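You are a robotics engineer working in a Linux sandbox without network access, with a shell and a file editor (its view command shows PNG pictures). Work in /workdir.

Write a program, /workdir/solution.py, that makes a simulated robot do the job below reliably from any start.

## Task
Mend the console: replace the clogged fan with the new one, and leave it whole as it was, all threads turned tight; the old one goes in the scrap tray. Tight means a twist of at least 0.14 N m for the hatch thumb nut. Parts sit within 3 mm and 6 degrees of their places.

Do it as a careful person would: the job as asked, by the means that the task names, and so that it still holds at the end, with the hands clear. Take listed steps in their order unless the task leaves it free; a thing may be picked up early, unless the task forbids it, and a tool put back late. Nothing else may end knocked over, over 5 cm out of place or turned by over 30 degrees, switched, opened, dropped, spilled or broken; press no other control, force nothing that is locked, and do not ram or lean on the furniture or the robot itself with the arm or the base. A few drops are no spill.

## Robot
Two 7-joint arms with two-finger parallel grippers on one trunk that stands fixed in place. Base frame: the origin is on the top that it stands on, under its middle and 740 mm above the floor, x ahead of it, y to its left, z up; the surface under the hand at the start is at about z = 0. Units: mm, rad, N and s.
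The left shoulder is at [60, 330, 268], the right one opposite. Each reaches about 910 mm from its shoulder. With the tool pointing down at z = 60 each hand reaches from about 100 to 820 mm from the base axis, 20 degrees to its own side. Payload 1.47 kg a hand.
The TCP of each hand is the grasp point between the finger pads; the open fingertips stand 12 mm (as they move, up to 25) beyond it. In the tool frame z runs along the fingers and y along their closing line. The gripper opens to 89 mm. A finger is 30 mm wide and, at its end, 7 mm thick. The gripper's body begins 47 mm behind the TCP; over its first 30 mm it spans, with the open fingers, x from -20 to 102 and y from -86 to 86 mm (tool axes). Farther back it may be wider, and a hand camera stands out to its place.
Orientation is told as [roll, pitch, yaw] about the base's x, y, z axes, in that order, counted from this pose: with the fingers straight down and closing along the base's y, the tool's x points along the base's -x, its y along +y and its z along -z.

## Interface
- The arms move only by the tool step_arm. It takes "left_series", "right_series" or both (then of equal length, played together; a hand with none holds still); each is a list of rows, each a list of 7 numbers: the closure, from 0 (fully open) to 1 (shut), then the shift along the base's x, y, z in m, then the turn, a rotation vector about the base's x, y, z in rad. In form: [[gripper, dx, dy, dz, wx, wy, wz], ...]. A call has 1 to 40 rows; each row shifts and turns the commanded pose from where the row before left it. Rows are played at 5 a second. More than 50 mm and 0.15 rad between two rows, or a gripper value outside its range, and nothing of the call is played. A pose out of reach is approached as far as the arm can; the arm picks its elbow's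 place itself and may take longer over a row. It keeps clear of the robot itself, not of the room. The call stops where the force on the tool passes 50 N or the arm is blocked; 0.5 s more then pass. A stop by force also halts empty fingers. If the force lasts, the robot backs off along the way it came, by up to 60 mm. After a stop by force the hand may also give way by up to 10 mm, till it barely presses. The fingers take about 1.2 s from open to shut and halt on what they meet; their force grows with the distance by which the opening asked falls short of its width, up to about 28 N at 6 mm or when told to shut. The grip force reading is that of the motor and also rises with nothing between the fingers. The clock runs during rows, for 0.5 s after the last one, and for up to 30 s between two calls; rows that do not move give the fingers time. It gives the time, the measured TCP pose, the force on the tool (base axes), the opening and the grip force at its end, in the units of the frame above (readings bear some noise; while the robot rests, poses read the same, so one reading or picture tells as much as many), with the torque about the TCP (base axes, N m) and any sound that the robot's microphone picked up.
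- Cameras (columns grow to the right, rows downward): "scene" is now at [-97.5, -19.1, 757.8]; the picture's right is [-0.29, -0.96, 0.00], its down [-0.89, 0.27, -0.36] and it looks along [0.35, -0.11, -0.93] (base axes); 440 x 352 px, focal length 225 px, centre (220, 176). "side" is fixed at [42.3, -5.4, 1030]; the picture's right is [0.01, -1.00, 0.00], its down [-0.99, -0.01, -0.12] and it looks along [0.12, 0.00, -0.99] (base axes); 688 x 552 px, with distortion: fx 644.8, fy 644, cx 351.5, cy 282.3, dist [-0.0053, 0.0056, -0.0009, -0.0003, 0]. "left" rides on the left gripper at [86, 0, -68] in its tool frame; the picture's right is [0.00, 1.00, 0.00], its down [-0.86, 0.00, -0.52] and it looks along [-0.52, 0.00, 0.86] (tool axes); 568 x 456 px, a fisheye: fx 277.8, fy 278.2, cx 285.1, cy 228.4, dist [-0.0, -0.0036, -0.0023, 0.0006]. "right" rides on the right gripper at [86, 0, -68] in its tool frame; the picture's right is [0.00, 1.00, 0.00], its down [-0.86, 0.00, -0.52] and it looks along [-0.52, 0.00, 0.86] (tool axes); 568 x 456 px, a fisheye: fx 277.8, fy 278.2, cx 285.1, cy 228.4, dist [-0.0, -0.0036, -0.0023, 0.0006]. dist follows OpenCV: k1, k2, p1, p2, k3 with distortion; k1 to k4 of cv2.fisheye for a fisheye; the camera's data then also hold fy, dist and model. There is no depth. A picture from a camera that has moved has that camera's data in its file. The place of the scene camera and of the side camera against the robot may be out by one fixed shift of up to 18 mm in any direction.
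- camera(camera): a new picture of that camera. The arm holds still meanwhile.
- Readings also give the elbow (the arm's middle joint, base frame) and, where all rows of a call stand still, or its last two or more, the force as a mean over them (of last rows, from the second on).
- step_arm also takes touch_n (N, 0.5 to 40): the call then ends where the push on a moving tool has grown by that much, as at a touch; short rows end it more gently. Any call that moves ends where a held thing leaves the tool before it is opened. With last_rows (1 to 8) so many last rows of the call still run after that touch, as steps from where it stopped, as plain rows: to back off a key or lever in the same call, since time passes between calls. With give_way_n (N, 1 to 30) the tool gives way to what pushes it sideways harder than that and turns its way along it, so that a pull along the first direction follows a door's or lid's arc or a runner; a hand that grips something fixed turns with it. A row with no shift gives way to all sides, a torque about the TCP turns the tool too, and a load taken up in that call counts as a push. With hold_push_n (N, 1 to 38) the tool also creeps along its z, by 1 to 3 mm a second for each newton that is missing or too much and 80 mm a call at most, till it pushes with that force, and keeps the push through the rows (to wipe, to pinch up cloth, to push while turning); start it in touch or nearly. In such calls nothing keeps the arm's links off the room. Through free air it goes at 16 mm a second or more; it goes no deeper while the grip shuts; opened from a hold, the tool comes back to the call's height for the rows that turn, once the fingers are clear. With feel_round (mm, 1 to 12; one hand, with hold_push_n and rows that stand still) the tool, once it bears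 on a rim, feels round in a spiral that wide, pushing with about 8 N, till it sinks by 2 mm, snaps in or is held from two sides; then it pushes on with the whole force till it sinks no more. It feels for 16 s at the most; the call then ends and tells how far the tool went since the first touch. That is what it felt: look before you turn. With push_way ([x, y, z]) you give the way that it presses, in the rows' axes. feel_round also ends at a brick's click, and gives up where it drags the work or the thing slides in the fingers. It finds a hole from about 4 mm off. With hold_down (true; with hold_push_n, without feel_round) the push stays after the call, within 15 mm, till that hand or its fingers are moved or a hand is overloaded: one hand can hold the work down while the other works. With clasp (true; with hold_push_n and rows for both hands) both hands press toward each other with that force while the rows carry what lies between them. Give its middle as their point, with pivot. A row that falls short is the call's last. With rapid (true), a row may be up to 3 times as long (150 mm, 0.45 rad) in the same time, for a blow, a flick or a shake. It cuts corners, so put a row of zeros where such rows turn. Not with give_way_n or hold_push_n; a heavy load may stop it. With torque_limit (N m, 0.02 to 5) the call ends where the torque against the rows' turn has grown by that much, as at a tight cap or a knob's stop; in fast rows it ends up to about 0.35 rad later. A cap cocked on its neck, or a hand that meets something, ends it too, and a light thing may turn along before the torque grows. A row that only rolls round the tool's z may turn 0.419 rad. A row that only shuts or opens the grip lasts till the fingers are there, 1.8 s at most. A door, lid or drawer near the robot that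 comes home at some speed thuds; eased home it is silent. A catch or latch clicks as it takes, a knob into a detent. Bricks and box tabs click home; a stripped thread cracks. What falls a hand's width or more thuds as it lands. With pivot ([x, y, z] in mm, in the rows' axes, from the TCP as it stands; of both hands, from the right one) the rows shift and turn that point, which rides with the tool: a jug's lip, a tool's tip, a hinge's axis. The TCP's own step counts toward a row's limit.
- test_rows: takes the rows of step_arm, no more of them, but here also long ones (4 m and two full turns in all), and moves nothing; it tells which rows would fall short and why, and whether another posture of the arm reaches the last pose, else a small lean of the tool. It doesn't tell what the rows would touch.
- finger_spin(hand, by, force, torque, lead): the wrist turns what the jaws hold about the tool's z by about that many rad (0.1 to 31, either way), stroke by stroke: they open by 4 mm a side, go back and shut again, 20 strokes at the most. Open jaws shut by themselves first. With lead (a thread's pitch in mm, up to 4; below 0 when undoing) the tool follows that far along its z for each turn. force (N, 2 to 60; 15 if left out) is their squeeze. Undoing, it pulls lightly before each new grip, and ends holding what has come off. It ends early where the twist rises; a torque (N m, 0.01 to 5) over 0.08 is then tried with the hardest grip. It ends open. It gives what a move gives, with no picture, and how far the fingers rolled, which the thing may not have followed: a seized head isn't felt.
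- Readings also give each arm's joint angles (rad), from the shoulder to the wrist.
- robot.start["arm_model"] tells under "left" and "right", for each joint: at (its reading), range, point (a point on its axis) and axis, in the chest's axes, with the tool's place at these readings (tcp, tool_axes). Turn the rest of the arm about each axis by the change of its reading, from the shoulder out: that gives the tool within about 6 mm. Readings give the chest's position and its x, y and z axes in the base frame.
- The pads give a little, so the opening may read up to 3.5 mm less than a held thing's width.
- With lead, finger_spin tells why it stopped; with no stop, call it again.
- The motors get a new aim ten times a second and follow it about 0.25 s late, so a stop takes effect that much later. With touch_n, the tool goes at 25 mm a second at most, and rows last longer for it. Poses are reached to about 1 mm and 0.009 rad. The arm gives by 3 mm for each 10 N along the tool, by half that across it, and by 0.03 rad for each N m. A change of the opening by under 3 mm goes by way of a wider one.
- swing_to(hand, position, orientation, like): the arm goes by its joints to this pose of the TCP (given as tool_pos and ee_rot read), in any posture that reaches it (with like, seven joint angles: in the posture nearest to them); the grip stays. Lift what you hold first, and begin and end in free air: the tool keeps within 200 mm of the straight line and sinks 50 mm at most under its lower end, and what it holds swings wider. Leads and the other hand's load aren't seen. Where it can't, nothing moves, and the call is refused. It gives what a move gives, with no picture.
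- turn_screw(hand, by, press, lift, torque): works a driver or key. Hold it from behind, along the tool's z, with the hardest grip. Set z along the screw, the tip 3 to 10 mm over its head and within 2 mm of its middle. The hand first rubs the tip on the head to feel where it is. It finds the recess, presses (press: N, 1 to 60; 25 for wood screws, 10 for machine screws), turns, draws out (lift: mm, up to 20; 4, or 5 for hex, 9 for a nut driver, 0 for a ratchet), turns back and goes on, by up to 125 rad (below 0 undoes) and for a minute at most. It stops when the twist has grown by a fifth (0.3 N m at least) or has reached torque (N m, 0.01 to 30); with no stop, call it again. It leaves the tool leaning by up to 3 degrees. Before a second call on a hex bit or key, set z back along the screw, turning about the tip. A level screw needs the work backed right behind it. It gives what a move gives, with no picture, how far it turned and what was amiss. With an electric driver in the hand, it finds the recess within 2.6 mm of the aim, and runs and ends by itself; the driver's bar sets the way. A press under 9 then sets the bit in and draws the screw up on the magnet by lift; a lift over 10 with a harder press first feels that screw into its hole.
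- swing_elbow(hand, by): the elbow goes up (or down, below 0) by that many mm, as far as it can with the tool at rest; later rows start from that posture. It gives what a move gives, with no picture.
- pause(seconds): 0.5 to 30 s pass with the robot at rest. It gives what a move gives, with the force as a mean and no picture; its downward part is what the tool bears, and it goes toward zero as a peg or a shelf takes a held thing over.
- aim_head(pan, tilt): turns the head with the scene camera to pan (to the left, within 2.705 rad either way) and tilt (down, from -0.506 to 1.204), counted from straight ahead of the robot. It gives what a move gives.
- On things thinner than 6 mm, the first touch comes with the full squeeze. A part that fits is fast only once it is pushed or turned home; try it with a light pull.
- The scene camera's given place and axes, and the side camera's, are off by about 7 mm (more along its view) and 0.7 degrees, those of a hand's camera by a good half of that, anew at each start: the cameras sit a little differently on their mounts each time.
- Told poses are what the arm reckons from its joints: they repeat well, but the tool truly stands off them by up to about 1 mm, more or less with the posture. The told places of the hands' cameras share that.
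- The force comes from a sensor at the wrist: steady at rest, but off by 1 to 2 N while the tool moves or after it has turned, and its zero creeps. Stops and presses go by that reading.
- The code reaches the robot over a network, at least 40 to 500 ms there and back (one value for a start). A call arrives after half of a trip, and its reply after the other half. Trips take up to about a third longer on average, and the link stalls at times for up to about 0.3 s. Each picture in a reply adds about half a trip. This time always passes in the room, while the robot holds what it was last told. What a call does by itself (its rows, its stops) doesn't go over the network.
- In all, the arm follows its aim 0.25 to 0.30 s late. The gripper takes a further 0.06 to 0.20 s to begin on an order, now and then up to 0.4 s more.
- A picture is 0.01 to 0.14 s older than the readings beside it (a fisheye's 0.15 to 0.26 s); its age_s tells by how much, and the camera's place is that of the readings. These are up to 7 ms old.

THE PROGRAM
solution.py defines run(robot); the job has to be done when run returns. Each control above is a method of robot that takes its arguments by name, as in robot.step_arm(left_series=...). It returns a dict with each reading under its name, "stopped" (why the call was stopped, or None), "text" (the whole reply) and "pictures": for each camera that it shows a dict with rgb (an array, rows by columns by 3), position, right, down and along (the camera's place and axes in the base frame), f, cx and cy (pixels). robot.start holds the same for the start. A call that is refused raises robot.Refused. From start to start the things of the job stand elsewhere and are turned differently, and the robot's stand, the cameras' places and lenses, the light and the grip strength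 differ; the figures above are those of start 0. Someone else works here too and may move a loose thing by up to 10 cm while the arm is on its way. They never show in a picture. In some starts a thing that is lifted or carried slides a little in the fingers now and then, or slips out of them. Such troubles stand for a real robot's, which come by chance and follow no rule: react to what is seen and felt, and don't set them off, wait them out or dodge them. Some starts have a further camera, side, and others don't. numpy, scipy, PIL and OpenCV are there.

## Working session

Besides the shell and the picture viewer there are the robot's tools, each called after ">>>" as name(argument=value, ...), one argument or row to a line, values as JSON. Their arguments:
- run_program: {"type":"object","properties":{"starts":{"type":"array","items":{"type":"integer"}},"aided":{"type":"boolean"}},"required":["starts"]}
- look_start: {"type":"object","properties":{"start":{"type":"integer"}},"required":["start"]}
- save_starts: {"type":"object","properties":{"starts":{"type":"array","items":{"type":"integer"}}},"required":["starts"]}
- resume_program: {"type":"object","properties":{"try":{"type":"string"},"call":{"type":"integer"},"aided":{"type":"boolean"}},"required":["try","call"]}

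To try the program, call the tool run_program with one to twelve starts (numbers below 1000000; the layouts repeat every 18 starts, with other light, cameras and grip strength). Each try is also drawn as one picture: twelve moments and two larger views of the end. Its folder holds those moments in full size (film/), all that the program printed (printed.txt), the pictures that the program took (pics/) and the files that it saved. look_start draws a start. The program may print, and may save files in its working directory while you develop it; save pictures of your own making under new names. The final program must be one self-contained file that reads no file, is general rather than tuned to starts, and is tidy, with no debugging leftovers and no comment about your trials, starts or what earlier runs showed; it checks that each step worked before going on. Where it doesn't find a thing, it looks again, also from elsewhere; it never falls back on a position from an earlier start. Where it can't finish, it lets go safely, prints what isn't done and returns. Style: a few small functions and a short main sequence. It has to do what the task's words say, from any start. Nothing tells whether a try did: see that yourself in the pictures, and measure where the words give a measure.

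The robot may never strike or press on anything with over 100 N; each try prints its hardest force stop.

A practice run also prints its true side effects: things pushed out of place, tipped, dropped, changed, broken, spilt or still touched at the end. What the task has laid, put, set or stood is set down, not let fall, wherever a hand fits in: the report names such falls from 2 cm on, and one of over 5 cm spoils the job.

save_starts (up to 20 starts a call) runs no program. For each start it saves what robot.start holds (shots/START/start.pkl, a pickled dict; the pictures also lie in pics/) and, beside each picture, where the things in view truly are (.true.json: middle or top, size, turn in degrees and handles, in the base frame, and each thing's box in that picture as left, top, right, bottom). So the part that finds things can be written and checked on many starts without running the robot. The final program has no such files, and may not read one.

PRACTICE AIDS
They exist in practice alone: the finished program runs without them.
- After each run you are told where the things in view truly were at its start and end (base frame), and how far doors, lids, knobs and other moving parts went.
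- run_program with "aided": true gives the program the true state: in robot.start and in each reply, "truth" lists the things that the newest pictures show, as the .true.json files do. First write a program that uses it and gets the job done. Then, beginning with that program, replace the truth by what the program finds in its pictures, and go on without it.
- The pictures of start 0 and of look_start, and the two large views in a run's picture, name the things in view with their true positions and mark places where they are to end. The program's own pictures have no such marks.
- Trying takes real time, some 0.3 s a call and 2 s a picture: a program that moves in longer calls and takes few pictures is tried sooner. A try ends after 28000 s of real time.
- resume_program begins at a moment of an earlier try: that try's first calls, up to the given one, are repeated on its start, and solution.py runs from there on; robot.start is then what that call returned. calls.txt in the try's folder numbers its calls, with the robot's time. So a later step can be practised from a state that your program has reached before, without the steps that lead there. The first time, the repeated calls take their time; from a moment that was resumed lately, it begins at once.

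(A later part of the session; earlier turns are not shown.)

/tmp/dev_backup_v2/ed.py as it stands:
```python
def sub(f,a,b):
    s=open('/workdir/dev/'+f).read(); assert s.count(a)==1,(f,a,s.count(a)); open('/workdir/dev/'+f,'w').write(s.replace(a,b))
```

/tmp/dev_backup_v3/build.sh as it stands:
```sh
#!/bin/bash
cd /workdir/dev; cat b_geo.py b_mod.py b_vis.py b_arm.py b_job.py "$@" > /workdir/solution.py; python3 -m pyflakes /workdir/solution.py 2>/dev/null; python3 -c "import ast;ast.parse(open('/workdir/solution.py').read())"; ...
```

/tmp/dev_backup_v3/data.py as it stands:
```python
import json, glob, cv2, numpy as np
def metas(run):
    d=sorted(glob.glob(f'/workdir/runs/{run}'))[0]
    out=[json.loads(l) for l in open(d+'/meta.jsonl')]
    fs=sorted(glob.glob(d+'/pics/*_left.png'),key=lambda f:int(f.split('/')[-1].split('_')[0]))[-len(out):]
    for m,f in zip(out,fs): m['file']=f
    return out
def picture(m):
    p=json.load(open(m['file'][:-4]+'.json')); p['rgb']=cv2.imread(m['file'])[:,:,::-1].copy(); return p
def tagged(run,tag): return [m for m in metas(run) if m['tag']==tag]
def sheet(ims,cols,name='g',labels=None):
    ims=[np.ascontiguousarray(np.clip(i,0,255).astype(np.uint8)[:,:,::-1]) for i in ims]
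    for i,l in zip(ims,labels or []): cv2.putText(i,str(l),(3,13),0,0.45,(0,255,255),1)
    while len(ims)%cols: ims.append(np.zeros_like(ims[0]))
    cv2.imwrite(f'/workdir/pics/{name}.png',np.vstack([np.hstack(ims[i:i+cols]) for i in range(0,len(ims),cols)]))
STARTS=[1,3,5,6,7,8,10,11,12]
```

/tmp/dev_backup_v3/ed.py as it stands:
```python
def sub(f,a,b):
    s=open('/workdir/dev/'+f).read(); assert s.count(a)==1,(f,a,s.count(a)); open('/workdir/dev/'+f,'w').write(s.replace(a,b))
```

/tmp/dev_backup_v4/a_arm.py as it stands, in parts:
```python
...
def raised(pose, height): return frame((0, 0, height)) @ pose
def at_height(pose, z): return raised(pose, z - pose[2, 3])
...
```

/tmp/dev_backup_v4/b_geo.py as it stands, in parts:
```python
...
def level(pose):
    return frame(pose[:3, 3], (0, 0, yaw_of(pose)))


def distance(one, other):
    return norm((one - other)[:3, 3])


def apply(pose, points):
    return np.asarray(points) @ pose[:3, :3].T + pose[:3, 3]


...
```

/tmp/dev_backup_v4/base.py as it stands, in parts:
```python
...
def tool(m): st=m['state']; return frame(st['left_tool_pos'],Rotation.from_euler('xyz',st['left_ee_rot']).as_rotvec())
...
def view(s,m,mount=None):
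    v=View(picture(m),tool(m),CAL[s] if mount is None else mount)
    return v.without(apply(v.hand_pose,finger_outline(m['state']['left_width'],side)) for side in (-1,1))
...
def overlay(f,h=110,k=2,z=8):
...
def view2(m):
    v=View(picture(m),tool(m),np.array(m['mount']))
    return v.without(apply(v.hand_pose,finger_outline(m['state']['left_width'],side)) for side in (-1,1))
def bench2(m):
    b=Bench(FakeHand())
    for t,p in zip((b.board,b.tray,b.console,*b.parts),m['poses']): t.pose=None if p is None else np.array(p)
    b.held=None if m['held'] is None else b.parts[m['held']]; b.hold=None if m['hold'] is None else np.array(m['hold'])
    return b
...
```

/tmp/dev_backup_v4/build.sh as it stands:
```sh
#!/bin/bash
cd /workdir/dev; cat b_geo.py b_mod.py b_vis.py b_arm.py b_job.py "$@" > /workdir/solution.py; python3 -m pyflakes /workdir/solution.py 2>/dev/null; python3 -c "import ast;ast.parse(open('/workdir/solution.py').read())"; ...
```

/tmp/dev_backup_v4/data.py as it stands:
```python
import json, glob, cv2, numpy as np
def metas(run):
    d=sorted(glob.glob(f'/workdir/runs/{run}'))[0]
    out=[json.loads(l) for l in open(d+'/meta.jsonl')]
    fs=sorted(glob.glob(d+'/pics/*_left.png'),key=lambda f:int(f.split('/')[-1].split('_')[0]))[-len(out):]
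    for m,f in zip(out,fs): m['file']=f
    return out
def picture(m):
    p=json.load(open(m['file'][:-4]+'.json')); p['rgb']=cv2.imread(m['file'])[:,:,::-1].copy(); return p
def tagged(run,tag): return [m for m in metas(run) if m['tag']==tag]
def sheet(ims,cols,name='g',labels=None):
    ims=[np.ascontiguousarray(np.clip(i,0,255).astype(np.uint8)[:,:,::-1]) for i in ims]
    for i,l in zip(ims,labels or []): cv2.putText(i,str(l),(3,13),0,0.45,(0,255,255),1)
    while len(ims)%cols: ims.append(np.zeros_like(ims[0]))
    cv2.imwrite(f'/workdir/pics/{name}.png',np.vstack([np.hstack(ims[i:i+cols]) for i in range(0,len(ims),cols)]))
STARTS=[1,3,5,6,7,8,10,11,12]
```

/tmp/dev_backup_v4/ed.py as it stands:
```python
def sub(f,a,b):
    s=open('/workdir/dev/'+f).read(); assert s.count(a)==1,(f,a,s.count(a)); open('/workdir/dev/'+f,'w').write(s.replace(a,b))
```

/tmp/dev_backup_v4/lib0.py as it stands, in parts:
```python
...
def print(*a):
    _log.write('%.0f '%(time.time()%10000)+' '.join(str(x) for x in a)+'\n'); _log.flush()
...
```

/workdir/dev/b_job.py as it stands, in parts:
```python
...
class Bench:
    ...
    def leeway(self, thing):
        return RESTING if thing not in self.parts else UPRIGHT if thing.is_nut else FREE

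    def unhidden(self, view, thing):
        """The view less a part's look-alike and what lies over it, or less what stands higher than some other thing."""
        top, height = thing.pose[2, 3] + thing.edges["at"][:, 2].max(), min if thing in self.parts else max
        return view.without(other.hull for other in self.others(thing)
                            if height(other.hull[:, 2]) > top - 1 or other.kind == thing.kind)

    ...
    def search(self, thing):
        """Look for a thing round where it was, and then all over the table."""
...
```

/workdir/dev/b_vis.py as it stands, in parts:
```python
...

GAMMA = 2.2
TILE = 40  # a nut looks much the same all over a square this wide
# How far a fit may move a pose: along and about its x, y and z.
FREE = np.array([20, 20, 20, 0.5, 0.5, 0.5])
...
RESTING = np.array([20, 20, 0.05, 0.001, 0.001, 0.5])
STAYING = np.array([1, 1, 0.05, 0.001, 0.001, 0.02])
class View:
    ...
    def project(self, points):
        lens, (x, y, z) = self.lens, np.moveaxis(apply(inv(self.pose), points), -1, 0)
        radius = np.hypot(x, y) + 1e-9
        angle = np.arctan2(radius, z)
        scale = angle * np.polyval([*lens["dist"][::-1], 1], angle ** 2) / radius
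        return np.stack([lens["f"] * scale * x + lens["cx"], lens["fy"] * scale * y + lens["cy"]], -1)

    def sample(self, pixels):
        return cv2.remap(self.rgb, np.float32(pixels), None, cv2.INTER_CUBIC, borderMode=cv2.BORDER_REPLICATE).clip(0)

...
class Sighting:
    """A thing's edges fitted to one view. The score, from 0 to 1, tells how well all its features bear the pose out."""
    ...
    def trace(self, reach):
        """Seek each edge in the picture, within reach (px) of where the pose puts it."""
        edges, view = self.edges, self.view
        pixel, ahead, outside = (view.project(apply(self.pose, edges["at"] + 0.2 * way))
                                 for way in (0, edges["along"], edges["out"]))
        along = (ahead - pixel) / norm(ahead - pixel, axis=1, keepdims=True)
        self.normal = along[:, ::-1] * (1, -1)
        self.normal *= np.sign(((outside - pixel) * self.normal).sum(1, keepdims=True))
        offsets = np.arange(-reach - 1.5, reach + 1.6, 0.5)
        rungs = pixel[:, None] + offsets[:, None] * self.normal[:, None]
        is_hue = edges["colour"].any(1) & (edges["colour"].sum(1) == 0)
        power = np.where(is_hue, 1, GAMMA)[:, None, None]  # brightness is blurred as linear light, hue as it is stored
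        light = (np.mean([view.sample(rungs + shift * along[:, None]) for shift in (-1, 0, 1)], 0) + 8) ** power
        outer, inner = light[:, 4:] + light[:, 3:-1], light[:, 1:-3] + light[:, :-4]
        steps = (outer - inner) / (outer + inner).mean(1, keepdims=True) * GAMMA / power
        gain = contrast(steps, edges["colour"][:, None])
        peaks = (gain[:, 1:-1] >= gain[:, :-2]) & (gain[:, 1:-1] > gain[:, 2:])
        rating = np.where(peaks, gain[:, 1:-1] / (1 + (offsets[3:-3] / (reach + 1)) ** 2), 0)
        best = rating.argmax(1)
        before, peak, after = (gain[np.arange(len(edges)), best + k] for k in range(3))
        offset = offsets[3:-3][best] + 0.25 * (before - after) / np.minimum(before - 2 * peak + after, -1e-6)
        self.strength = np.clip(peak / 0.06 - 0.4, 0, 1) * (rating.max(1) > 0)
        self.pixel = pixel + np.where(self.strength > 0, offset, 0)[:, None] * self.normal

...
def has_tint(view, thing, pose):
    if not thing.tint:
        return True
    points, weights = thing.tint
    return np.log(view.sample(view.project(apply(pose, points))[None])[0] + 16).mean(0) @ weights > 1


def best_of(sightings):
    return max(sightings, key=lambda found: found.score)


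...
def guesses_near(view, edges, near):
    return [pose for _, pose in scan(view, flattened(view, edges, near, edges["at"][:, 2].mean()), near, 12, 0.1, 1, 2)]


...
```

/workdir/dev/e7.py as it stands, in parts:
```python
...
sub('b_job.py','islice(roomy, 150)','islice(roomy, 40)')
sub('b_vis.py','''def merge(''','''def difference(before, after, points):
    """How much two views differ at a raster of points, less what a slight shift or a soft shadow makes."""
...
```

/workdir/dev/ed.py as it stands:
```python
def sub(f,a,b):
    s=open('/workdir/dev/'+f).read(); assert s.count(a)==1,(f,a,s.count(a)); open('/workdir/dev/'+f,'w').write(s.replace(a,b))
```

```bash
cd /workdir/dev; cat > t72.py <<'E'
from base import *
ims=[]
M=metas('033_start117'); N=metas('033_start115')
for n in (115,337,357):
    ims.append(picture([m for m in M if m['n']==n][0])['rgb'])
ims.append(picture([m for m in M if m['n']==365][0])['rgb'])
ims.append(picture(M[1])['rgb'])
ims.append(picture([m for m in N if m['held'] in (5,6)][0])['rgb'])
sheet(ims,3,labels=['117 #115','117 #337','117 #357','117 #365','117 survey','115 held'])
for m in (M[1],N[1]): print({k:v for k,v in picture(m).items() if k!='rgb'})
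E
python3 t72.py; grep -a 'fit_mount' ../runs/033_start11[3579]/log.txt | cut -c1-150
```

```text
{'position': [401.4, -118.3, 367.9], 'right': [0.0068, -1.0, -0.0016], 'down': [-0.8591, -0.0066, 0.5119], 'along': [-0.5119, -0.0021, -0.8591], 'f': 277.8, 'cx': 285.1, 'cy': 228.4, 'fy': 278.2, 'dist': [-0.0, -0.0036, -0.0023, 0.0006], 'model': 'fisheye', 'age_s': 0.19}
{'position': [339.8, -74.2, 362.5], 'right': [-0.8191, -0.5736, 0.0039], 'down': [-0.4897, 0.7031, 0.5156], 'along': [-0.2985, 0.4205, -0.8568], 'f': 277.8, 'cx': 285.1, 'cy': 228.4, 'fy': 278.2, 'dist': [-0.0, -0.0036, -0.0023, 0.0006], 'model': 'fisheye', 'age_s': 0.188}
../runs/033_start113/log.txt:   > fit_mount [-2.8 -3.7 -4.0] yaw 0.1 tilt 0.3 res 0.12 0.1s
../runs/033_start115/log.txt:   > fit_mount [2.5 3.8 2.3] yaw -0.1 tilt 0.0 res 0.12 0.1s
../runs/033_start117/log.txt:   > fit_mount [-5.2 -3.7 1.1] yaw 0.2 tilt 0.1 res 0.20 0.1s
../runs/033_start119/log.txt:   > fit_mount [-1.7 -0.7 -4.9] yaw 0.2 tilt 0.3 res 0.10 0.1s
```

View /workdir/pics/g.png

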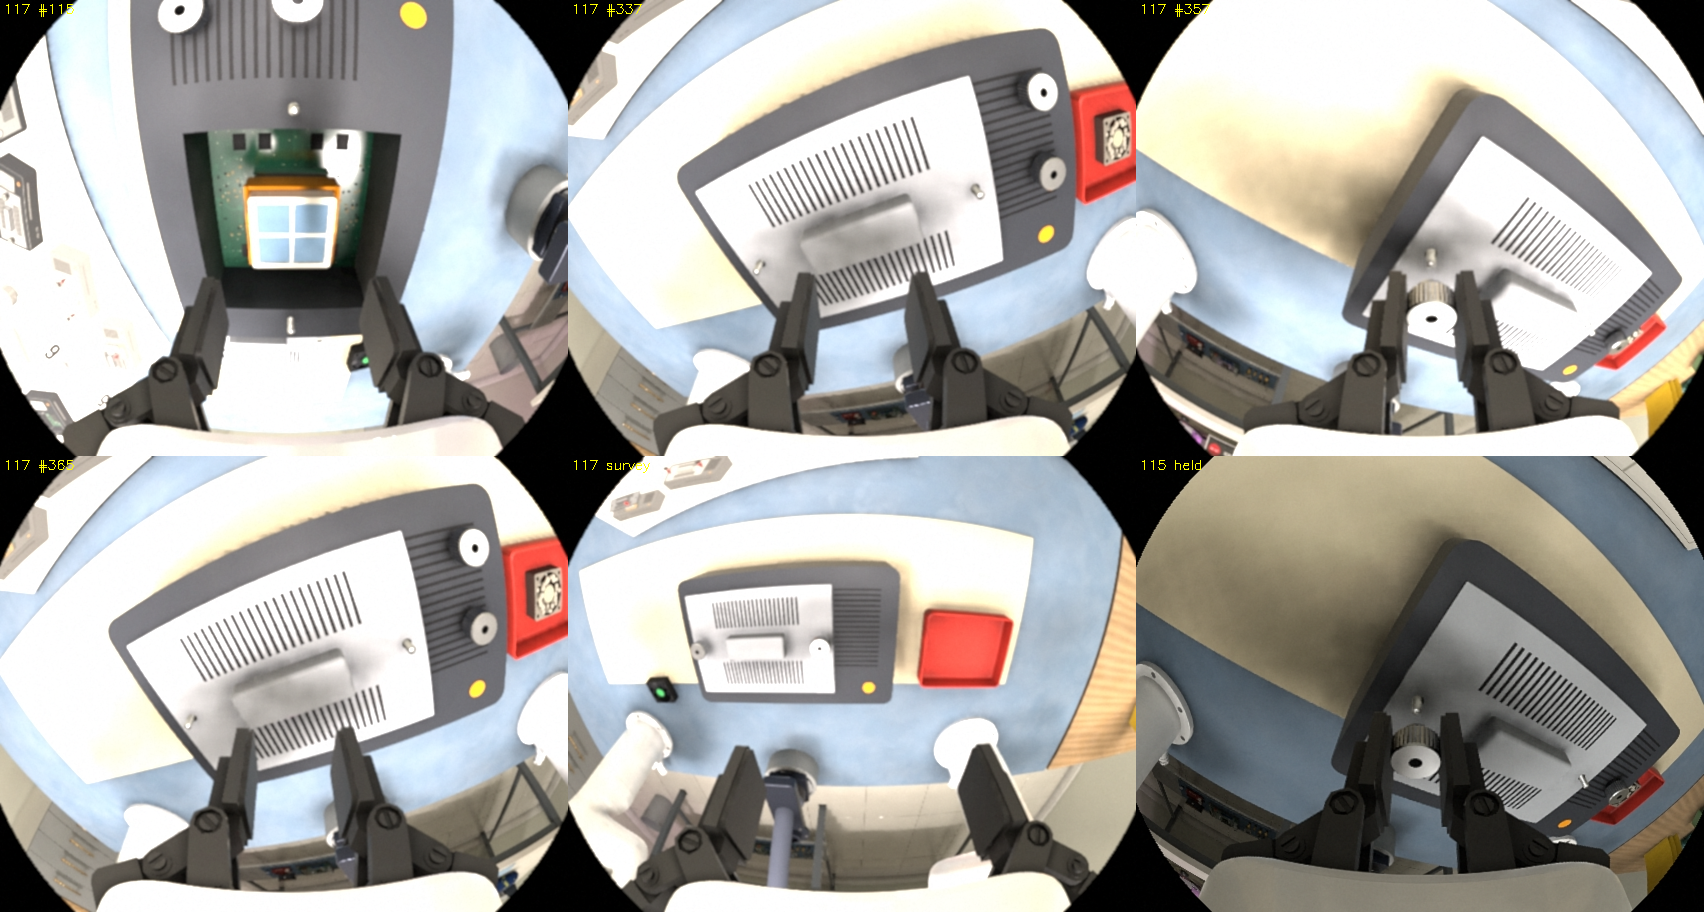

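```bash
cd /workdir/dev; cat > t73.py <<'E'
import glob,cv2,numpy as np,re,os
R={}
for f in glob.glob('/workdir/runs/*/pics/000_left.png')+glob.glob('/workdir/shots/*/pics/*left.png'):
    s=int(re.search(r'(?:_start|shots/)(\d+)',f)[1])
    if s in R: continue
    im=cv2.imread(f)[40:300,120:450].astype(float); g=im.mean(2)
    R[s]=(np.median(g),np.percentile(g,90),(im.min(2)>248).mean(),np.median(np.abs(cv2.Laplacian(g,-1))))
for s,v in sorted(R.items(),key=lambda kv:kv[1][0]): print('%d:%.0f/%.0f/%.2f/%.1f'%(s,*v),end='  ')
print(len(R))
E
python3 t73.py; ls /workdir/shots | tr '\n' ' '
```

```text
50:82/143/0.00/2.3  55:83/144/0.00/3.7  65:86/148/0.00/3.0  104:92/163/0.00/2.0  112:92/132/0.00/2.0  16:93/168/0.00/1.7  7:95/132/0.00/3.7  119:95/165/0.00/3.7  11:95/168/0.00/2.0  12:96/156/0.00/2.7  57:98/165/0.00/1.7  122:98/193/0.00/3.7  34:99/162/0.00/1.7  100:100/160/0.00/2.3  111:100/177/0.00/1.7  17:101/148/0.00/2.0  107:102/178/0.00/4.0  68:103/153/0.00/2.0  32:107/178/0.00/2.7  28:107/178/0.00/2.7  3:107/160/0.00/2.0  66:108/167/0.00/4.0  0:110/185/0.00/2.3  21:110/176/0.00/2.0  33:110/184/0.00/2.0  6:111/173/0.00/2.3  51:111/157/0.00/4.0  59:112/201/0.00/4.7  52:112/164/0.00/2.3  54:112/163/0.00/2.0  53:113/158/0.00/5.0  8:114/156/0.00/1.7  102:115/172/0.00/2.3  60:115/190/0.00/3.7  4:117/164/0.00/3.0  121:117/158/0.00/3.0  14:117/194/0.00/5.3  2:119/162/0.00/2.3  108:119/173/0.00/2.0  5:120/174/0.00/2.3  110:122/169/0.00/3.0  29:122/198/0.00/2.3  69:122/174/0.00/5.7  106:123/175/0.00/1.7  115:123/173/0.00/3.0  114:125/188/0.00/4.0  20:125/155/0.00/2.3  118:126/195/0.00/3.3  36:127/210/0.00/4.7  1:128/180/0.00/2.3  24:128/182/0.00/3.0  37:129/175/0.00/2.0  101:129/178/0.00/4.3  18:129/166/0.00/2.3  27:130/181/0.00/2.0  10:132/196/0.00/5.0  123:133/185/0.00/2.7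  13:135/180/0.00/2.3  39:136/187/0.00/3.7  25:137/179/0.00/3.0  15:138/189/0.00/2.0  61:140/190/0.00/4.3  19:141/185/0.00/2.0  67:142/187/0.00/2.3  63:142/192/0.00/4.7  116:142/196/0.00/4.7  105:145/191/0.00/2.0  113:147/198/0.00/5.7  103:149/206/0.00/3.3  9:155/208/0.00/3.7  109:157/218/0.00/2.0  120:163/208/0.00/4.7  117:243/255/0.41/1.7  73
0 1 10 11 12 13 14 15 16 17 2 3 4 5 6 7 8 9 
```

>>> save_starts(
  starts=[200,201,202,203,204,205,206,207,208,209,210,211,212,213,214,215,216,217,218,219],
)

```text
shots/200: start.pkl, pics/000_scene.true.json, pics/000_right.true.json, pics/000_left.true.json, pics/000_side.true.json
shots/201: start.pkl, pics/000_scene.true.json, pics/000_right.true.json, pics/000_left.true.json, pics/000_side.true.json
shots/202: start.pkl, pics/000_scene.true.json, pics/000_right.true.json, pics/000_left.true.json, pics/000_side.true.json
shots/203: start.pkl, pics/000_scene.true.json, pics/000_right.true.json, pics/000_left.true.json, pics/000_side.true.json
shots/204: start.pkl, pics/000_scene.true.json, pics/000_right.true.json, pics/000_left.true.json, pics/000_side.true.json
shots/205: start.pkl, pics/000_scene.true.json, pics/000_right.true.json, pics/000_left.true.json, pics/000_side.true.json
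shots/206: start.pkl, pics/000_scene.true.json, pics/000_right.true.json, pics/000_left.true.json, pics/000_side.true.json
shots/207: start.pkl, pics/000_scene.true.json, pics/000_right.true.json, pics/000_left.true.json, pics/000_side.true.json
shots/208: start.pkl, pics/000_scene.true.json, pics/000_right.true.json, pics/000_left.true.json, pics/000_side.true.json
shots/209: start.pkl, pics/000_scene.true.json, pics/000_right.true.json, pics/000_left.true.json, pics/000_side.true.json
shots/210: start.pkl, pics/000_scene.true.json, pics/000_right.true.json, pics/000_left.true.json, pics/000_side.true.json
shots/211: start.pkl, pics/000_scene.true.json, pics/000_right.true.json, pics/000_left.true.json, pics/000_side.true.json
shots/212: start.pkl, pics/000_scene.true.json, pics/000_right.true.json, pics/000_left.true.json, pics/000_side.true.json
shots/213: start.pkl, pics/000_scene.true.json, pics/000_right.true.json, pics/000_left.true.json, pics/000_side.true.json
shots/214: start.pkl, pics/000_scene.true.json, pics/000_right.true.json, pics/000_left.true.json, pics/000_side.true.json
shots/215: start.pkl, pics/000_scene.true.json, pics/000_right.true.json, pics/000_left.true.json, pics/000_side.true.json
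shots/216: start.pkl, pics/000_scene.true.json, pics/000_right.true.json, pics/000_left.true.json, pics/000_side.true.json
shots/217: start.pkl, pics/000_scene.true.json, pics/000_right.true.json, pics/000_left.true.json, pics/000_side.true.json
shots/218: start.pkl, pics/000_scene.true.json, pics/000_right.true.json, pics/000_left.true.json, pics/000_side.true.json
shots/219: start.pkl, pics/000_scene.true.json, pics/000_right.true.json, pics/000_left.true.json, pics/000_side.true.json
```

```bash
cd /workdir/dev; cat > t74.py <<'E'
import glob,cv2,numpy as np,re,os
R={}
for f in glob.glob('/workdir/runs/*/pics/000_left.png')+glob.glob('/workdir/shots/*/pics/000_left.png'):
    s=int(re.search(r'(?:_start|shots/)(\d+)',f)[1])
    if s in R: continue
    v=[]
    for c in ('left','right','scene'):
        im=cv2.imread(f.replace('left',c)); 
        if im is None: v+=[0,0]; continue
        im=im[40:300,120:430].astype(float); v+=[np.median(im.mean(2)),(im.min(2)>248).mean()]
    R[s]=v
L=sorted(R.items(),key=lambda kv:kv[1][0]); print(len(L))
for s,v in L[:4]+L[-6:]: print(s,np.round(v,2))
for k,c in ((2,'right'),(4,'scene')):
    L=sorted(R.items(),key=lambda kv:kv[1][k]); print(c,[(s,int(v[k]),round(v[k+1],2)) for s,v in L[:3]+L[-4:]])
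E
python3 t74.py
```

```text
93
55 [ 83.   0.  92.   0. 126.   0.]
50 [ 86.33   0.    90.33   0.   109.67   0.  ]
65 [88.67  0.   86.    0.   96.67  0.  ]
104 [ 92.     0.    85.33   0.   101.67   0.  ]
105 [156.   0. 115.   0. 113.   0.]
9 [156.33   0.   127.33   0.    88.67   0.  ]
109 [160.     0.    93.67   0.   112.33   0.  ]
200 [160.67   0.   130.67   0.   117.67   0.  ]
120 [1.66e+02 0.00e+00 1.02e+02 0.00e+00 1.03e+02 2.00e-02]
117 [246.     0.44 104.     0.    95.67   0.  ]
right [(52, 76, np.float64(0.0)), (53, 77, np.float64(0.0)), (112, 78, np.float64(0.0)), (200, 130, np.float64(0.0)), (207, 131, np.float64(0.02)), (14, 133, np.float64(0.0)), (59, 136, np.float64(0.0))]
scene [(61, 74, np.float64(0.0)), (29, 77, np.float64(0.0)), (212, 81, np.float64(0.0)), (101, 129, np.float64(0.0)), (216, 131, np.float64(0.0)), (218, 131, np.float64(0.01)), (204, 132, np.float64(0.0))]
```

```bash
cd /workdir/dev; cat > t75.py <<'E'
from base import *
M={m['n']:m for m in metas('033_start117')}
ims=[]
def held(m):
    b=bench2(m); v=view2(m); part=b.held
    lw=np.r_[np.abs(b.hold[:3, :3]).T @ (0.02 if part.is_nut else 5, 0.02, 2), 0.005, 0.005, 0.01]
    return best_of(Sighting(v, part.edges, v.hand_pose @ raised(b.hold, -s), lw) for s in range(-3, 15, 3))
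def plain(m,k,lw=None):
    b=bench2(m); th=([b.board,b.tray,b.console]+b.parts)[k]
    return Sighting(b.unhidden(view2(m),th),th.edges,th.pose,b.leeway(th) if lw is None else lw)
if __name__=='__main__':
    F=[held(M[357]),plain(M[347],9),plain(M[115],6,STAYING),plain(M[365],7)]
    for f in F: print(f.score,len(f.edges))
    ims=[overlay(F[0],40,7,17),overlay(F[1],40,7,17),overlay(F[2],70,4,12),overlay(F[3],175,1.6,3)]
    sheet(ims,2)
    # offsets toward the dark side, by level of the bright side
    for run in ('033_start117','033_start120','033_start115'):
        R=collections.defaultdict(list); MM=metas(run)
        for m,nx in zip(MM,MM[1:]):
            if m['held'] is not None or m['poses'][2] is None: continue
            b=bench2(m); name=m['tag'].split(' ',1)[-1]; T=tool(m)
            for k,th in enumerate([b.board,b.tray,b.console]+b.parts):
                if th.name!=name or th.pose is None or norm((th.pose-T)[:2,3])>4 or T[2,3]>200: continue
                pose=np.array(nx['poses'][k]); pose=at_height(level(pose),th.pose[2,3])
                f=Sighting(b.unhidden(view2(m),th),th.edges,pose,RESTING)
                if f.score<.2: continue
                f.pose=f.pose; f.trace(2); v=f.view
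                off=((f.pixel-v.project(apply(f.pose,f.edges['at'])))*f.normal).sum(1)
                i,o=(v.sample((f.pixel+s*1.5*f.normal)[None])[0] for s in (-1,1))
                sg=np.sign(i.sum(1)-o.sum(1)); br=np.where(sg[:,None]>0,i,o).min(1)
                for a,bb,ft in zip((off*sg)[f.strength>.9],br[f.strength>.9],f.edges['feature'][f.strength>.9]):
                    R[name+(str(min(ft,1)) if name in('thumb nut','hatch') else ''),0 if bb<225 else 1 if bb<248 else 2].append(a)
        print(run)
        for n in sorted({k[0] for k in R}): print('  %-12s'%n,'  '.join('%s: %5.2f (%4d)'%(l,np.median(R[n,j]) if R[n,j] else 0,len(R[n,j])) for j,l in enumerate(('<225','<248','white'))))
E
python3 t75.py
```

```text
0.46562019717971875 31
0.6021572026099273 36
0.4873958591464095 80
0.4770367375422824 197
033_start117
  air duct     <225:  0.15 ( 631)  <248:  0.00 (   0)  white: -0.45 (   1)
  clogged fan  <225:  0.02 ( 510)  <248:  0.00 (   0)  white:  0.00 (   0)
  dust filter  <225:  0.05 ( 261)  <248:  0.22 ( 212)  white:  0.50 ( 630)
  hatch0       <225: -0.39 (  82)  <248: -0.32 (  55)  white:  0.10 ( 663)
  hatch1       <225:  0.01 ( 386)  <248: -0.07 ( 116)  white:  0.70 ( 547)
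  new fan      <225:  0.13 ( 439)  <248:  0.00 (   0)  white:  0.88 (   2)
  thumb nut0   <225:  0.04 ( 164)  <248:  0.09 (  23)  white:  0.62 ( 172)
  thumb nut1   <225:  0.13 ( 462)  <248:  0.19 (  59)  white:  0.29 ( 397)
033_start120
  air duct     <225: -0.06 ( 642)  <248:  0.00 (   0)  white:  0.00 (   0)
  clogged fan  <225: -0.02 ( 847)  <248:  0.00 (   0)  white:  0.00 (   0)
  dust filter  <225:  0.02 ( 549)  <248: -0.02 (  11)  white:  0.00 (   0)
  hatch0       <225: -0.04 ( 481)  <248:  0.02 (  37)  white:  0.00 (   0)
  hatch1       <225: -0.00 ( 684)  <248: -0.07 (   2)  white:  0.00 (   0)
  new fan      <225:  0.01 ( 455)  <248:  0.00 (   0)  white:  0.00 (   0)
  thumb nut0   <225: -0.02 (  79)  <248:  0.15 (   6)  white:  0.47 (  15)
  thumb nut1   <225: -0.11 ( 222)  <248: -0.78 (  20)  white: -0.52 (  25)
033_start115
  air duct     <225: -0.10 ( 632)  <248:  0.00 (   0)  white:  0.00 (   0)
  clogged fan  <225: -0.02 ( 849)  <248:  0.00 (   0)  white:  0.00 (   0)
  dust filter  <225: -0.03 ( 560)  <248:  0.00 (   0)  white:  0.00 (   0)
  hatch0       <225: -0.03 ( 501)  <248:  0.00 (   0)  white:  0.00 (   0)
  hatch1       <225: -0.00 ( 715)  <248:  0.00 (   0)  white:  0.00 (   0)
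  new fan      <225: -0.02 ( 456)  <248:  0.00 (   0)  white:  0.00 (   0)
  thumb nut0   <225: -0.08 ( 163)  <248:  0.00 (   0)  white:  0.00 (   0)
  thumb nut1   <225:  0.02 ( 334)  <248:  0.00 (   0)  white:  0.00 (   0)
```

View /workdir/pics/g.png

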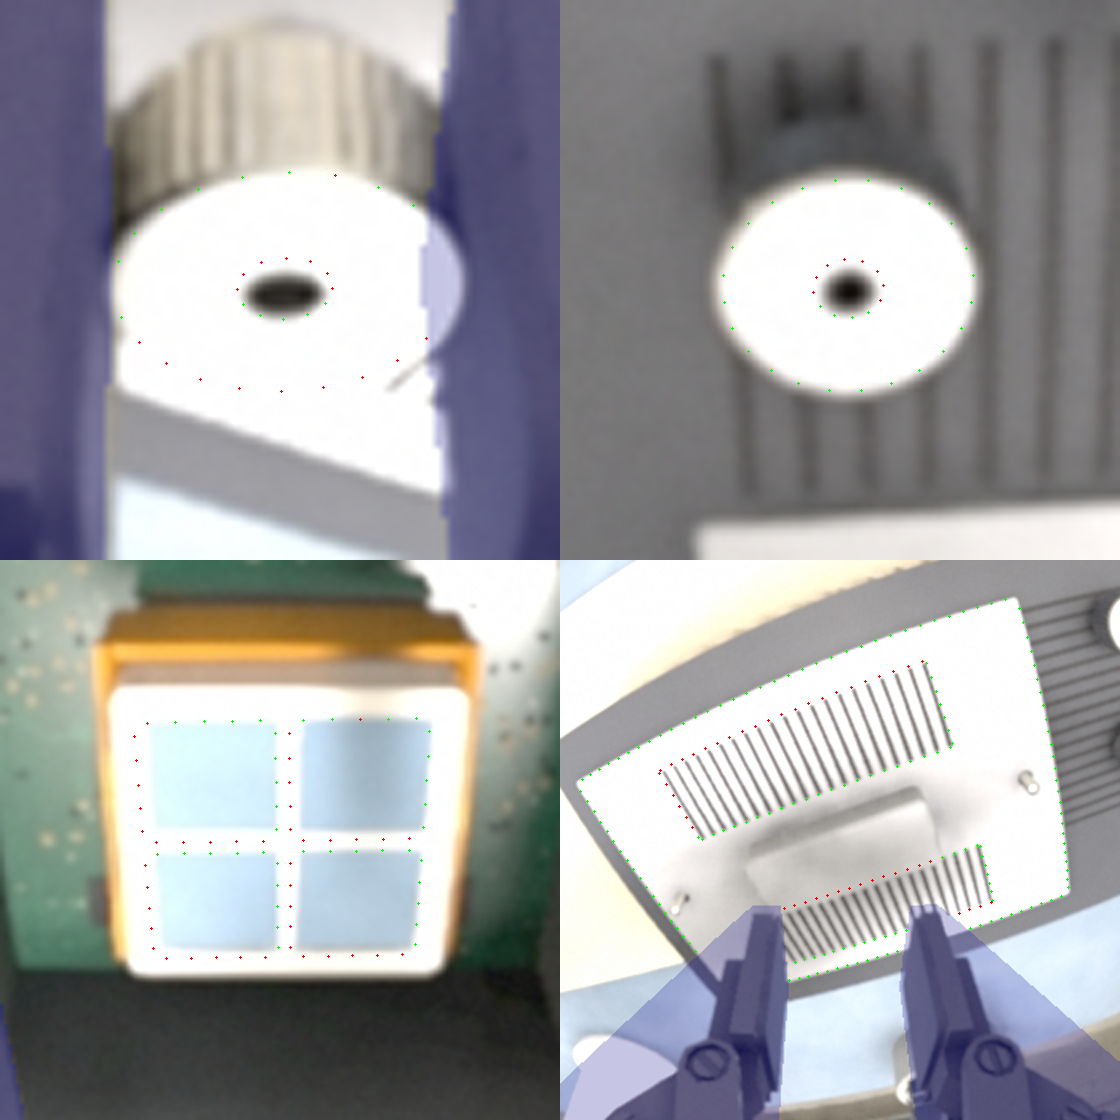

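```bash
cd /workdir/dev; rm -rf /tmp/dev_backup_v5; cp -r /workdir/dev /tmp/dev_backup_v5; python3 - <<'E'
from ed import sub
V='b_vis.py'
sub(V,'''GAMMA = 2.2
''','''GAMMA = 2.2
BLEED = 0.6  # how far (px) an overexposed face spreads over its edge
''')
sub(V,'''        light = (np.mean([view.sample(rungs + shift * along[:, None]) for shift in (-1, 0, 1)], 0) + 8) ** power
''','''        colours = np.mean([view.sample(rungs + shift * along[:, None]) for shift in (-1, 0, 1)], 0)
        light = (colours + 8) ** power
''')
sub(V,'''        self.strength = np.clip(''','''        white_inside, white_outside = (colours[np.arange(len(edges)), best + k].min(1) > 248 for k in (0, 6))
        offset += BLEED * white_outside - BLEED * white_inside
        self.strength = np.clip(''')
E
cat > t76.py <<'E'
from base import *
import sys
def held(m):
    b=bench2(m); v=view2(m); part=b.held
    lw=np.r_[np.abs(b.hold[:3, :3]).T @ (0.02 if part.is_nut else 5, 0.02, 2), 0.005, 0.005, 0.01]
    f=best_of(Sighting(v, part.edges, v.hand_pose @ raised(b.hold, -s), lw) for s in range(-3, 15, 3))
    return part.name,f,v.hand_pose@b.hold
for runs in sys.argv[1:]:
  res={}
  for bleed in (0,0.6,0.85):
    BLEED=bleed; R=collections.defaultdict(list)
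    for run in runs.split(','):
        MM=metas('0'+run)
        for m in MM:
            if m['poses'][2] is None: continue
            if m['held'] is not None:
                n,f,ref=held(m); R['held '+n].append((f.score,norm((f.pose-ref)[:2,3]))); continue
            b=bench2(m); name=m['tag'].split(' ',1)[-1]; T=tool(m)
            for k,th in enumerate([b.board,b.tray,b.console]+b.parts):
                if (th.name!=name and not (th.name=='hatch' and name=='thumb nut')) or th.name not in('hatch','thumb nut','dust filter') or th.pose is None or norm((th.pose-T)[:2,3])>3 or T[2,3]>200: continue
                f=Sighting(b.unhidden(view2(m),th),th.edges,th.pose,b.leeway(th))
                R[th.name].append((f.score,f.pose[2,3]-min((6,61,74,77),key=lambda z:abs(z-th.pose[2,3]))))
    res[bleed]=R
  print(runs)
  for n in sorted(res[0]): print('  %-18s n=%3d'%(n,len(res[0][n])),' | '.join('min %.2f p10 %.2f med %.2f e %.1f'%(*np.percentile(np.array(r[n])[:,0],(0,10,50)),np.sqrt(np.mean(np.array(r[n])[:,1]**2))) for r in res.values()))
E
(OMP_NUM_THREADS=1 python3 t76.py 33_start117 > /tmp/a.txt &  OMP_NUM_THREADS=1 python3 t76.py 33_start120,32_start109,32_start103,32_start101,32_start106,33_start116 > /tmp/b.txt; wait); cat /tmp/a.txt /tmp/b.txt
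```

```text
33_start117
  dust filter        n= 15 min 0.45 p10 0.62 med 0.88 e 2.0 | min 0.45 p10 0.62 med 0.88 e 2.0 | min 0.45 p10 0.62 med 0.88 e 2.0
  hatch              n= 38 min 0.64 p10 0.74 med 0.89 e 0.6 | min 0.64 p10 0.74 med 0.89 e 0.6 | min 0.64 p10 0.74 med 0.89 e 0.6
  held air duct      n=  1 min 0.89 p10 0.89 med 0.89 e 0.2 | min 0.89 p10 0.89 med 0.89 e 0.2 | min 0.89 p10 0.89 med 0.89 e 0.2
  held clogged fan   n=  1 min 0.82 p10 0.82 med 0.82 e 0.4 | min 0.82 p10 0.82 med 0.82 e 0.4 | min 0.82 p10 0.82 med 0.82 e 0.4
  held dust filter   n=  3 min 0.60 p10 0.61 med 0.65 e 0.3 | min 0.60 p10 0.61 med 0.65 e 0.3 | min 0.60 p10 0.61 med 0.65 e 0.3
  held hatch         n=  1 min 0.87 p10 0.87 med 0.87 e 0.1 | min 0.87 p10 0.87 med 0.87 e 0.1 | min 0.87 p10 0.87 med 0.87 e 0.1
  held new fan       n=  1 min 0.78 p10 0.78 med 0.78 e 0.2 | min 0.78 p10 0.78 med 0.78 e 0.2 | min 0.78 p10 0.78 med 0.78 e 0.2
  held thumb nut     n=  7 min 0.60 p10 0.63 med 0.68 e 0.0 | min 0.60 p10 0.63 med 0.68 e 0.0 | min 0.60 p10 0.63 med 0.68 e 0.0
  thumb nut          n= 45 min 0.10 p10 0.21 med 0.80 e 4.3 | min 0.10 p10 0.21 med 0.80 e 4.3 | min 0.10 p10 0.21 med 0.80 e 4.3
33_start120,32_start109,32_start103,32_start101,32_start106,33_start116
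  dust filter        n= 55 min 0.05 p10 0.98 med 0.98 e 3.0 | min 0.05 p10 0.98 med 0.98 e 3.0 | min 0.05 p10 0.98 med 0.98 e 3.0
  hatch              n= 71 min 0.62 p10 0.85 med 0.90 e 0.3 | min 0.62 p10 0.85 med 0.90 e 0.3 | min 0.62 p10 0.85 med 0.90 e 0.3
  held air duct      n=  6 min 0.92 p10 0.93 med 0.94 e 0.3 | min 0.92 p10 0.93 med 0.94 e 0.3 | min 0.92 p10 0.93 med 0.94 e 0.3
  held clogged fan   n=  6 min 0.75 p10 0.76 med 0.78 e 0.3 | min 0.75 p10 0.76 med 0.78 e 0.3 | min 0.75 p10 0.76 med 0.78 e 0.3
  held dust filter   n=  6 min 0.90 p10 0.92 med 0.96 e 0.6 | min 0.90 p10 0.92 med 0.96 e 0.6 | min 0.90 p10 0.92 med 0.96 e 0.6
  held hatch         n=  6 min 0.93 p10 0.94 med 0.95 e 0.2 | min 0.93 p10 0.94 med 0.95 e 0.2 | min 0.93 p10 0.94 med 0.95 e 0.2
  held new fan       n=  6 min 0.69 p10 0.70 med 0.75 e 0.6 | min 0.69 p10 0.70 med 0.75 e 0.6 | min 0.69 p10 0.70 med 0.75 e 0.6
  held thumb nut     n= 12 min 0.83 p10 0.87 med 0.92 e 0.0 | min 0.83 p10 0.87 med 0.92 e 0.0 | min 0.83 p10 0.87 med 0.92 e 0.0
  thumb nut          n= 96 min 0.11 p10 0.22 med 0.82 e 5.1 | min 0.11 p10 0.22 med 0.82 e 5.1 | min 0.11 p10 0.22 med 0.82 e 5.1
```

```bash
cd /workdir/dev; sed -i 's/    BLEED=bleed; R=/    sys.modules["base"].BLEED=bleed; R=/; s/for bleed in (0,0.6,0.85)/for bleed in (0,0.6,0.9)/' t76.py
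python3 - <<'E'
from ed import sub
sub('t76.py',"f=Sighting(b.unhidden(view2(m),th),th.edges,th.pose,b.leeway(th))","v=b.unhidden(view2(m),th); f=best_of(Sighting(v,th.edges,g,b.leeway(th)) for g in [th.pose]+(guesses_near(v,th.edges,th.pose) if th.is_nut else []))")
E
(OMP_NUM_THREADS=1 python3 t76.py 33_start117 > /tmp/a.txt &  OMP_NUM_THREADS=1 python3 t76.py 33_start120,32_start109,32_start103,32_start101,32_start106,33_start113 > /tmp/b.txt; wait); cat /tmp/a.txt /tmp/b.txt
```

```text
33_start117
  dust filter        n= 15 min 0.44 p10 0.48 med 0.72 e 6.8 | min 0.45 p10 0.62 med 0.88 e 2.0 | min 0.44 p10 0.62 med 0.85 e 1.5
  hatch              n= 38 min 0.41 p10 0.42 med 0.78 e 0.7 | min 0.64 p10 0.74 med 0.89 e 0.6 | min 0.59 p10 0.70 med 0.85 e 0.8
  held air duct      n=  1 min 0.89 p10 0.89 med 0.89 e 0.2 | min 0.89 p10 0.89 med 0.89 e 0.2 | min 0.89 p10 0.89 med 0.89 e 0.2
  held clogged fan   n=  1 min 0.82 p10 0.82 med 0.82 e 0.4 | min 0.82 p10 0.82 med 0.82 e 0.4 | min 0.82 p10 0.82 med 0.82 e 0.4
  held dust filter   n=  3 min 0.60 p10 0.61 med 0.65 e 0.3 | min 0.60 p10 0.61 med 0.65 e 0.3 | min 0.60 p10 0.61 med 0.65 e 0.3
  held hatch         n=  1 min 0.72 p10 0.72 med 0.72 e 0.2 | min 0.87 p10 0.87 med 0.87 e 0.1 | min 0.80 p10 0.80 med 0.80 e 0.0
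  held new fan       n=  1 min 0.78 p10 0.78 med 0.78 e 0.2 | min 0.78 p10 0.78 med 0.78 e 0.2 | min 0.78 p10 0.78 med 0.78 e 0.2
  held thumb nut     n=  7 min 0.41 p10 0.41 med 0.47 e 0.0 | min 0.60 p10 0.63 med 0.68 e 0.0 | min 0.51 p10 0.55 med 0.61 e 0.0
  thumb nut          n= 45 min 0.47 p10 0.54 med 0.79 e 5.0 | min 0.65 p10 0.71 med 0.80 e 4.2 | min 0.63 p10 0.70 med 0.80 e 4.2
33_start120,32_start109,32_start103,32_start101,32_start106,33_start113
  dust filter        n= 51 min 0.05 p10 0.98 med 0.98 e 0.5 | min 0.05 p10 0.98 med 0.98 e 0.5 | min 0.05 p10 0.98 med 0.98 e 0.5
  hatch              n= 71 min 0.62 p10 0.86 med 0.90 e 0.3 | min 0.62 p10 0.86 med 0.90 e 0.3 | min 0.62 p10 0.86 med 0.90 e 0.3
  held air duct      n=  6 min 0.91 p10 0.92 med 0.94 e 0.3 | min 0.91 p10 0.92 med 0.94 e 0.3 | min 0.91 p10 0.92 med 0.94 e 0.3
  held clogged fan   n=  6 min 0.75 p10 0.76 med 0.80 e 0.3 | min 0.75 p10 0.76 med 0.80 e 0.3 | min 0.75 p10 0.76 med 0.80 e 0.3
  held dust filter   n=  6 min 0.90 p10 0.92 med 0.97 e 0.6 | min 0.90 p10 0.92 med 0.97 e 0.6 | min 0.90 p10 0.92 med 0.97 e 0.6
  held hatch         n=  6 min 0.93 p10 0.94 med 0.95 e 0.2 | min 0.93 p10 0.94 med 0.95 e 0.2 | min 0.93 p10 0.94 med 0.95 e 0.2
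  held new fan       n=  6 min 0.69 p10 0.70 med 0.74 e 0.6 | min 0.69 p10 0.70 med 0.74 e 0.6 | min 0.69 p10 0.70 med 0.74 e 0.6
  held thumb nut     n= 12 min 0.83 p10 0.87 med 0.92 e 0.0 | min 0.83 p10 0.87 med 0.92 e 0.0 | min 0.83 p10 0.85 med 0.91 e 0.0
  thumb nut          n= 96 min 0.59 p10 0.72 med 0.86 e 4.7 | min 0.59 p10 0.72 med 0.87 e 4.7 | min 0.59 p10 0.72 med 0.86 e 4.7
```

```bash
cd /workdir/dev; cat > t77.py <<'E'
from base import *
rng=np.random.default_rng(0)
def dark(m,k,gain):
    v=view2(m)
    if k<1: v.rgb=np.float32(np.rint(v.rgb*k+rng.normal(0,1.5,v.rgb.shape)).clip(0,255)*gain)
    return v
for runs in sys.argv[1:]:
  res={}
  for k,gain in ((1,1),(0.5,1),(0.5,2)):
    R=collections.defaultdict(list)
    for run in runs.split(','):
        MM=metas('0'+run)
        for i,(m,nx) in enumerate(zip(MM,MM[1:])):
            if m['poses'][2] is None: continue
            b=bench2(m); v=dark(m,k,gain)
            if m['held'] is not None:
                part=b.held; lw=np.r_[np.abs(b.hold[:3, :3]).T @ (0.02 if part.is_nut else 5, 0.02, 2), 0.005, 0.005, 0.01]
                f=best_of(Sighting(v, part.edges, v.hand_pose @ raised(b.hold, -s), lw) for s in (-3,0,3)); R['held '+part.name].append((f.score,1)); continue
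            name=m['tag'].split(' ',1)[-1]; T=tool(m)
            for j,th in enumerate([b.board,b.tray,b.console]+b.parts):
                if th.pose is None or norm((th.pose-T)[:2,3])>3 or T[2,3]>200 or not(th.name==name or (j in (1,2) and m['tag'].startswith('put'))): continue
                if j==2 and b.hatch.pose[2,3]>70 : continue
                if distance(th.pose,np.array(nx['poses'][j]))>8: continue
                f=Sighting(b.unhidden(v,th),th.edges,np.array(nx['poses'][j]),b.leeway(th))
                R[th.name].append((f.score,has_tint(v,th,f.pose)))
    res[k,gain]=R
  print(runs)
  for n in sorted(res[1,1]): print('  %-18s n=%3d'%(n,len(res[1,1][n])),' | '.join('min %.2f p10 %.2f med %.2f tint %.2f'%(*np.percentile(np.array(r[n])[:,0],(0,10,50)),np.mean(np.array(r[n])[:,1])) for r in res.values()))
E
(OMP_NUM_THREADS=1 python3 t77.py 33_start115,33_start118,32_start106 > /tmp/a.txt &  OMP_NUM_THREADS=1 python3 t77.py 32_start104,33_start112,33_start119 > /tmp/b.txt; wait); cat /tmp/a.txt /tmp/b.txt
```

```text
33_start115,33_start118,32_start106
  air duct           n= 19 min 0.79 p10 0.90 med 0.96 tint 1.00 | min 0.78 p10 0.88 med 0.96 tint 1.00 | min 0.80 p10 0.90 med 0.96 tint 1.00
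  clogged fan        n= 24 min 0.85 p10 0.86 med 0.90 tint 1.00 | min 0.85 p10 0.87 med 0.90 tint 1.00 | min 0.84 p10 0.86 med 0.90 tint 1.00
  console            n= 53 min 0.86 p10 0.88 med 0.90 tint 1.00 | min 0.86 p10 0.88 med 0.90 tint 1.00 | min 0.86 p10 0.88 med 0.90 tint 1.00
  dust filter        n= 23 min 0.98 p10 0.98 med 0.98 tint 1.00 | min 0.96 p10 0.98 med 0.98 tint 1.00 | min 0.96 p10 0.98 med 0.98 tint 1.00
  hatch              n= 18 min 0.79 p10 0.87 med 0.90 tint 1.00 | min 0.80 p10 0.87 med 0.90 tint 1.00 | min 0.81 p10 0.88 med 0.91 tint 1.00
  held air duct      n=  3 min 0.96 p10 0.96 med 0.97 tint 1.00 | min 0.92 p10 0.93 med 0.96 tint 1.00 | min 0.91 p10 0.92 med 0.97 tint 1.00
  held clogged fan   n=  3 min 0.32 p10 0.40 med 0.76 tint 1.00 | min 0.33 p10 0.43 med 0.81 tint 1.00 | min 0.40 p10 0.49 med 0.83 tint 1.00
  held dust filter   n=  3 min 0.91 p10 0.92 med 0.96 tint 1.00 | min 0.93 p10 0.93 med 0.93 tint 1.00 | min 0.89 p10 0.90 med 0.93 tint 1.00
  held hatch         n=  3 min 0.93 p10 0.93 med 0.94 tint 1.00 | min 0.93 p10 0.93 med 0.94 tint 1.00 | min 0.94 p10 0.94 med 0.94 tint 1.00
  held new fan       n=  3 min 0.68 p10 0.70 med 0.80 tint 1.00 | min 0.64 p10 0.67 med 0.80 tint 1.00 | min 0.68 p10 0.70 med 0.80 tint 1.00
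  held thumb nut     n=  6 min 0.89 p10 0.89 med 0.92 tint 1.00 | min 0.90 p10 0.90 med 0.93 tint 1.00 | min 0.89 p10 0.90 med 0.91 tint 1.00
  new fan            n= 13 min 0.78 p10 0.79 med 0.98 tint 1.00 | min 0.79 p10 0.81 med 0.96 tint 1.00 | min 0.76 p10 0.80 med 0.95 tint 1.00
  scrap tray         n= 21 min 0.94 p10 0.96 med 0.96 tint 1.00 | min 0.86 p10 0.89 med 0.94 tint 1.00 | min 0.89 p10 0.90 med 0.94 tint 1.00
  thumb nut          n= 38 min 0.66 p10 0.75 med 0.90 tint 1.00 | min 0.69 p10 0.74 med 0.90 tint 1.00 | min 0.72 p10 0.74 med 0.91 tint 1.00
32_start104,33_start112,33_start119
  air duct           n= 21 min 0.79 p10 0.88 med 0.96 tint 1.00 | min 0.77 p10 0.87 med 0.94 tint 1.00 | min 0.82 p10 0.88 med 0.95 tint 1.00
  clogged fan        n= 24 min 0.85 p10 0.86 med 0.90 tint 1.00 | min 0.84 p10 0.86 med 0.89 tint 1.00 | min 0.85 p10 0.87 med 0.90 tint 1.00
  console            n= 51 min 0.86 p10 0.87 med 0.89 tint 1.00 | min 0.86 p10 0.87 med 0.90 tint 1.00 | min 0.86 p10 0.87 med 0.89 tint 1.00
  dust filter        n= 21 min 0.98 p10 0.98 med 0.98 tint 1.00 | min 0.98 p10 0.98 med 0.98 tint 1.00 | min 0.98 p10 0.98 med 0.98 tint 1.00
  hatch              n= 19 min 0.87 p10 0.89 med 0.90 tint 1.00 | min 0.87 p10 0.88 med 0.90 tint 1.00 | min 0.88 p10 0.89 med 0.90 tint 1.00
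  held air duct      n=  3 min 0.95 p10 0.95 med 0.95 tint 1.00 | min 0.95 p10 0.95 med 0.96 tint 1.00 | min 0.92 p10 0.92 med 0.95 tint 1.00
  held clogged fan   n=  3 min 0.86 p10 0.86 med 0.86 tint 1.00 | min 0.84 p10 0.84 med 0.86 tint 1.00 | min 0.84 p10 0.84 med 0.85 tint 1.00
  held dust filter   n=  3 min 0.96 p10 0.97 med 0.98 tint 1.00 | min 0.92 p10 0.92 med 0.95 tint 1.00 | min 0.89 p10 0.90 med 0.94 tint 1.00
  held hatch         n=  3 min 0.96 p10 0.96 med 0.97 tint 1.00 | min 0.96 p10 0.96 med 0.97 tint 1.00 | min 0.96 p10 0.96 med 0.97 tint 1.00
  held new fan       n=  3 min 0.77 p10 0.78 med 0.79 tint 1.00 | min 0.76 p10 0.76 med 0.77 tint 1.00 | min 0.72 p10 0.73 med 0.73 tint 1.00
  held thumb nut     n=  6 min 0.88 p10 0.92 med 0.97 tint 1.00 | min 0.91 p10 0.94 med 0.97 tint 1.00 | min 0.88 p10 0.92 med 0.97 tint 1.00
  new fan            n= 11 min 0.71 p10 0.76 med 0.88 tint 1.00 | min 0.72 p10 0.74 med 0.86 tint 1.00 | min 0.75 p10 0.76 med 0.85 tint 1.00
  scrap tray         n= 21 min 0.93 p10 0.95 med 0.96 tint 1.00 | min 0.89 p10 0.89 med 0.93 tint 1.00 | min 0.76 p10 0.85 med 0.91 tint 1.00
  thumb nut          n= 42 min 0.73 p10 0.79 med 0.92 tint 1.00 | min 0.73 p10 0.77 med 0.91 tint 1.00 | min 0.69 p10 0.81 med 0.93 tint 1.00
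```

```bash
cd /workdir/dev; ./build.sh logwrap.py
```

```text
1252 /workdir/solution.py
```

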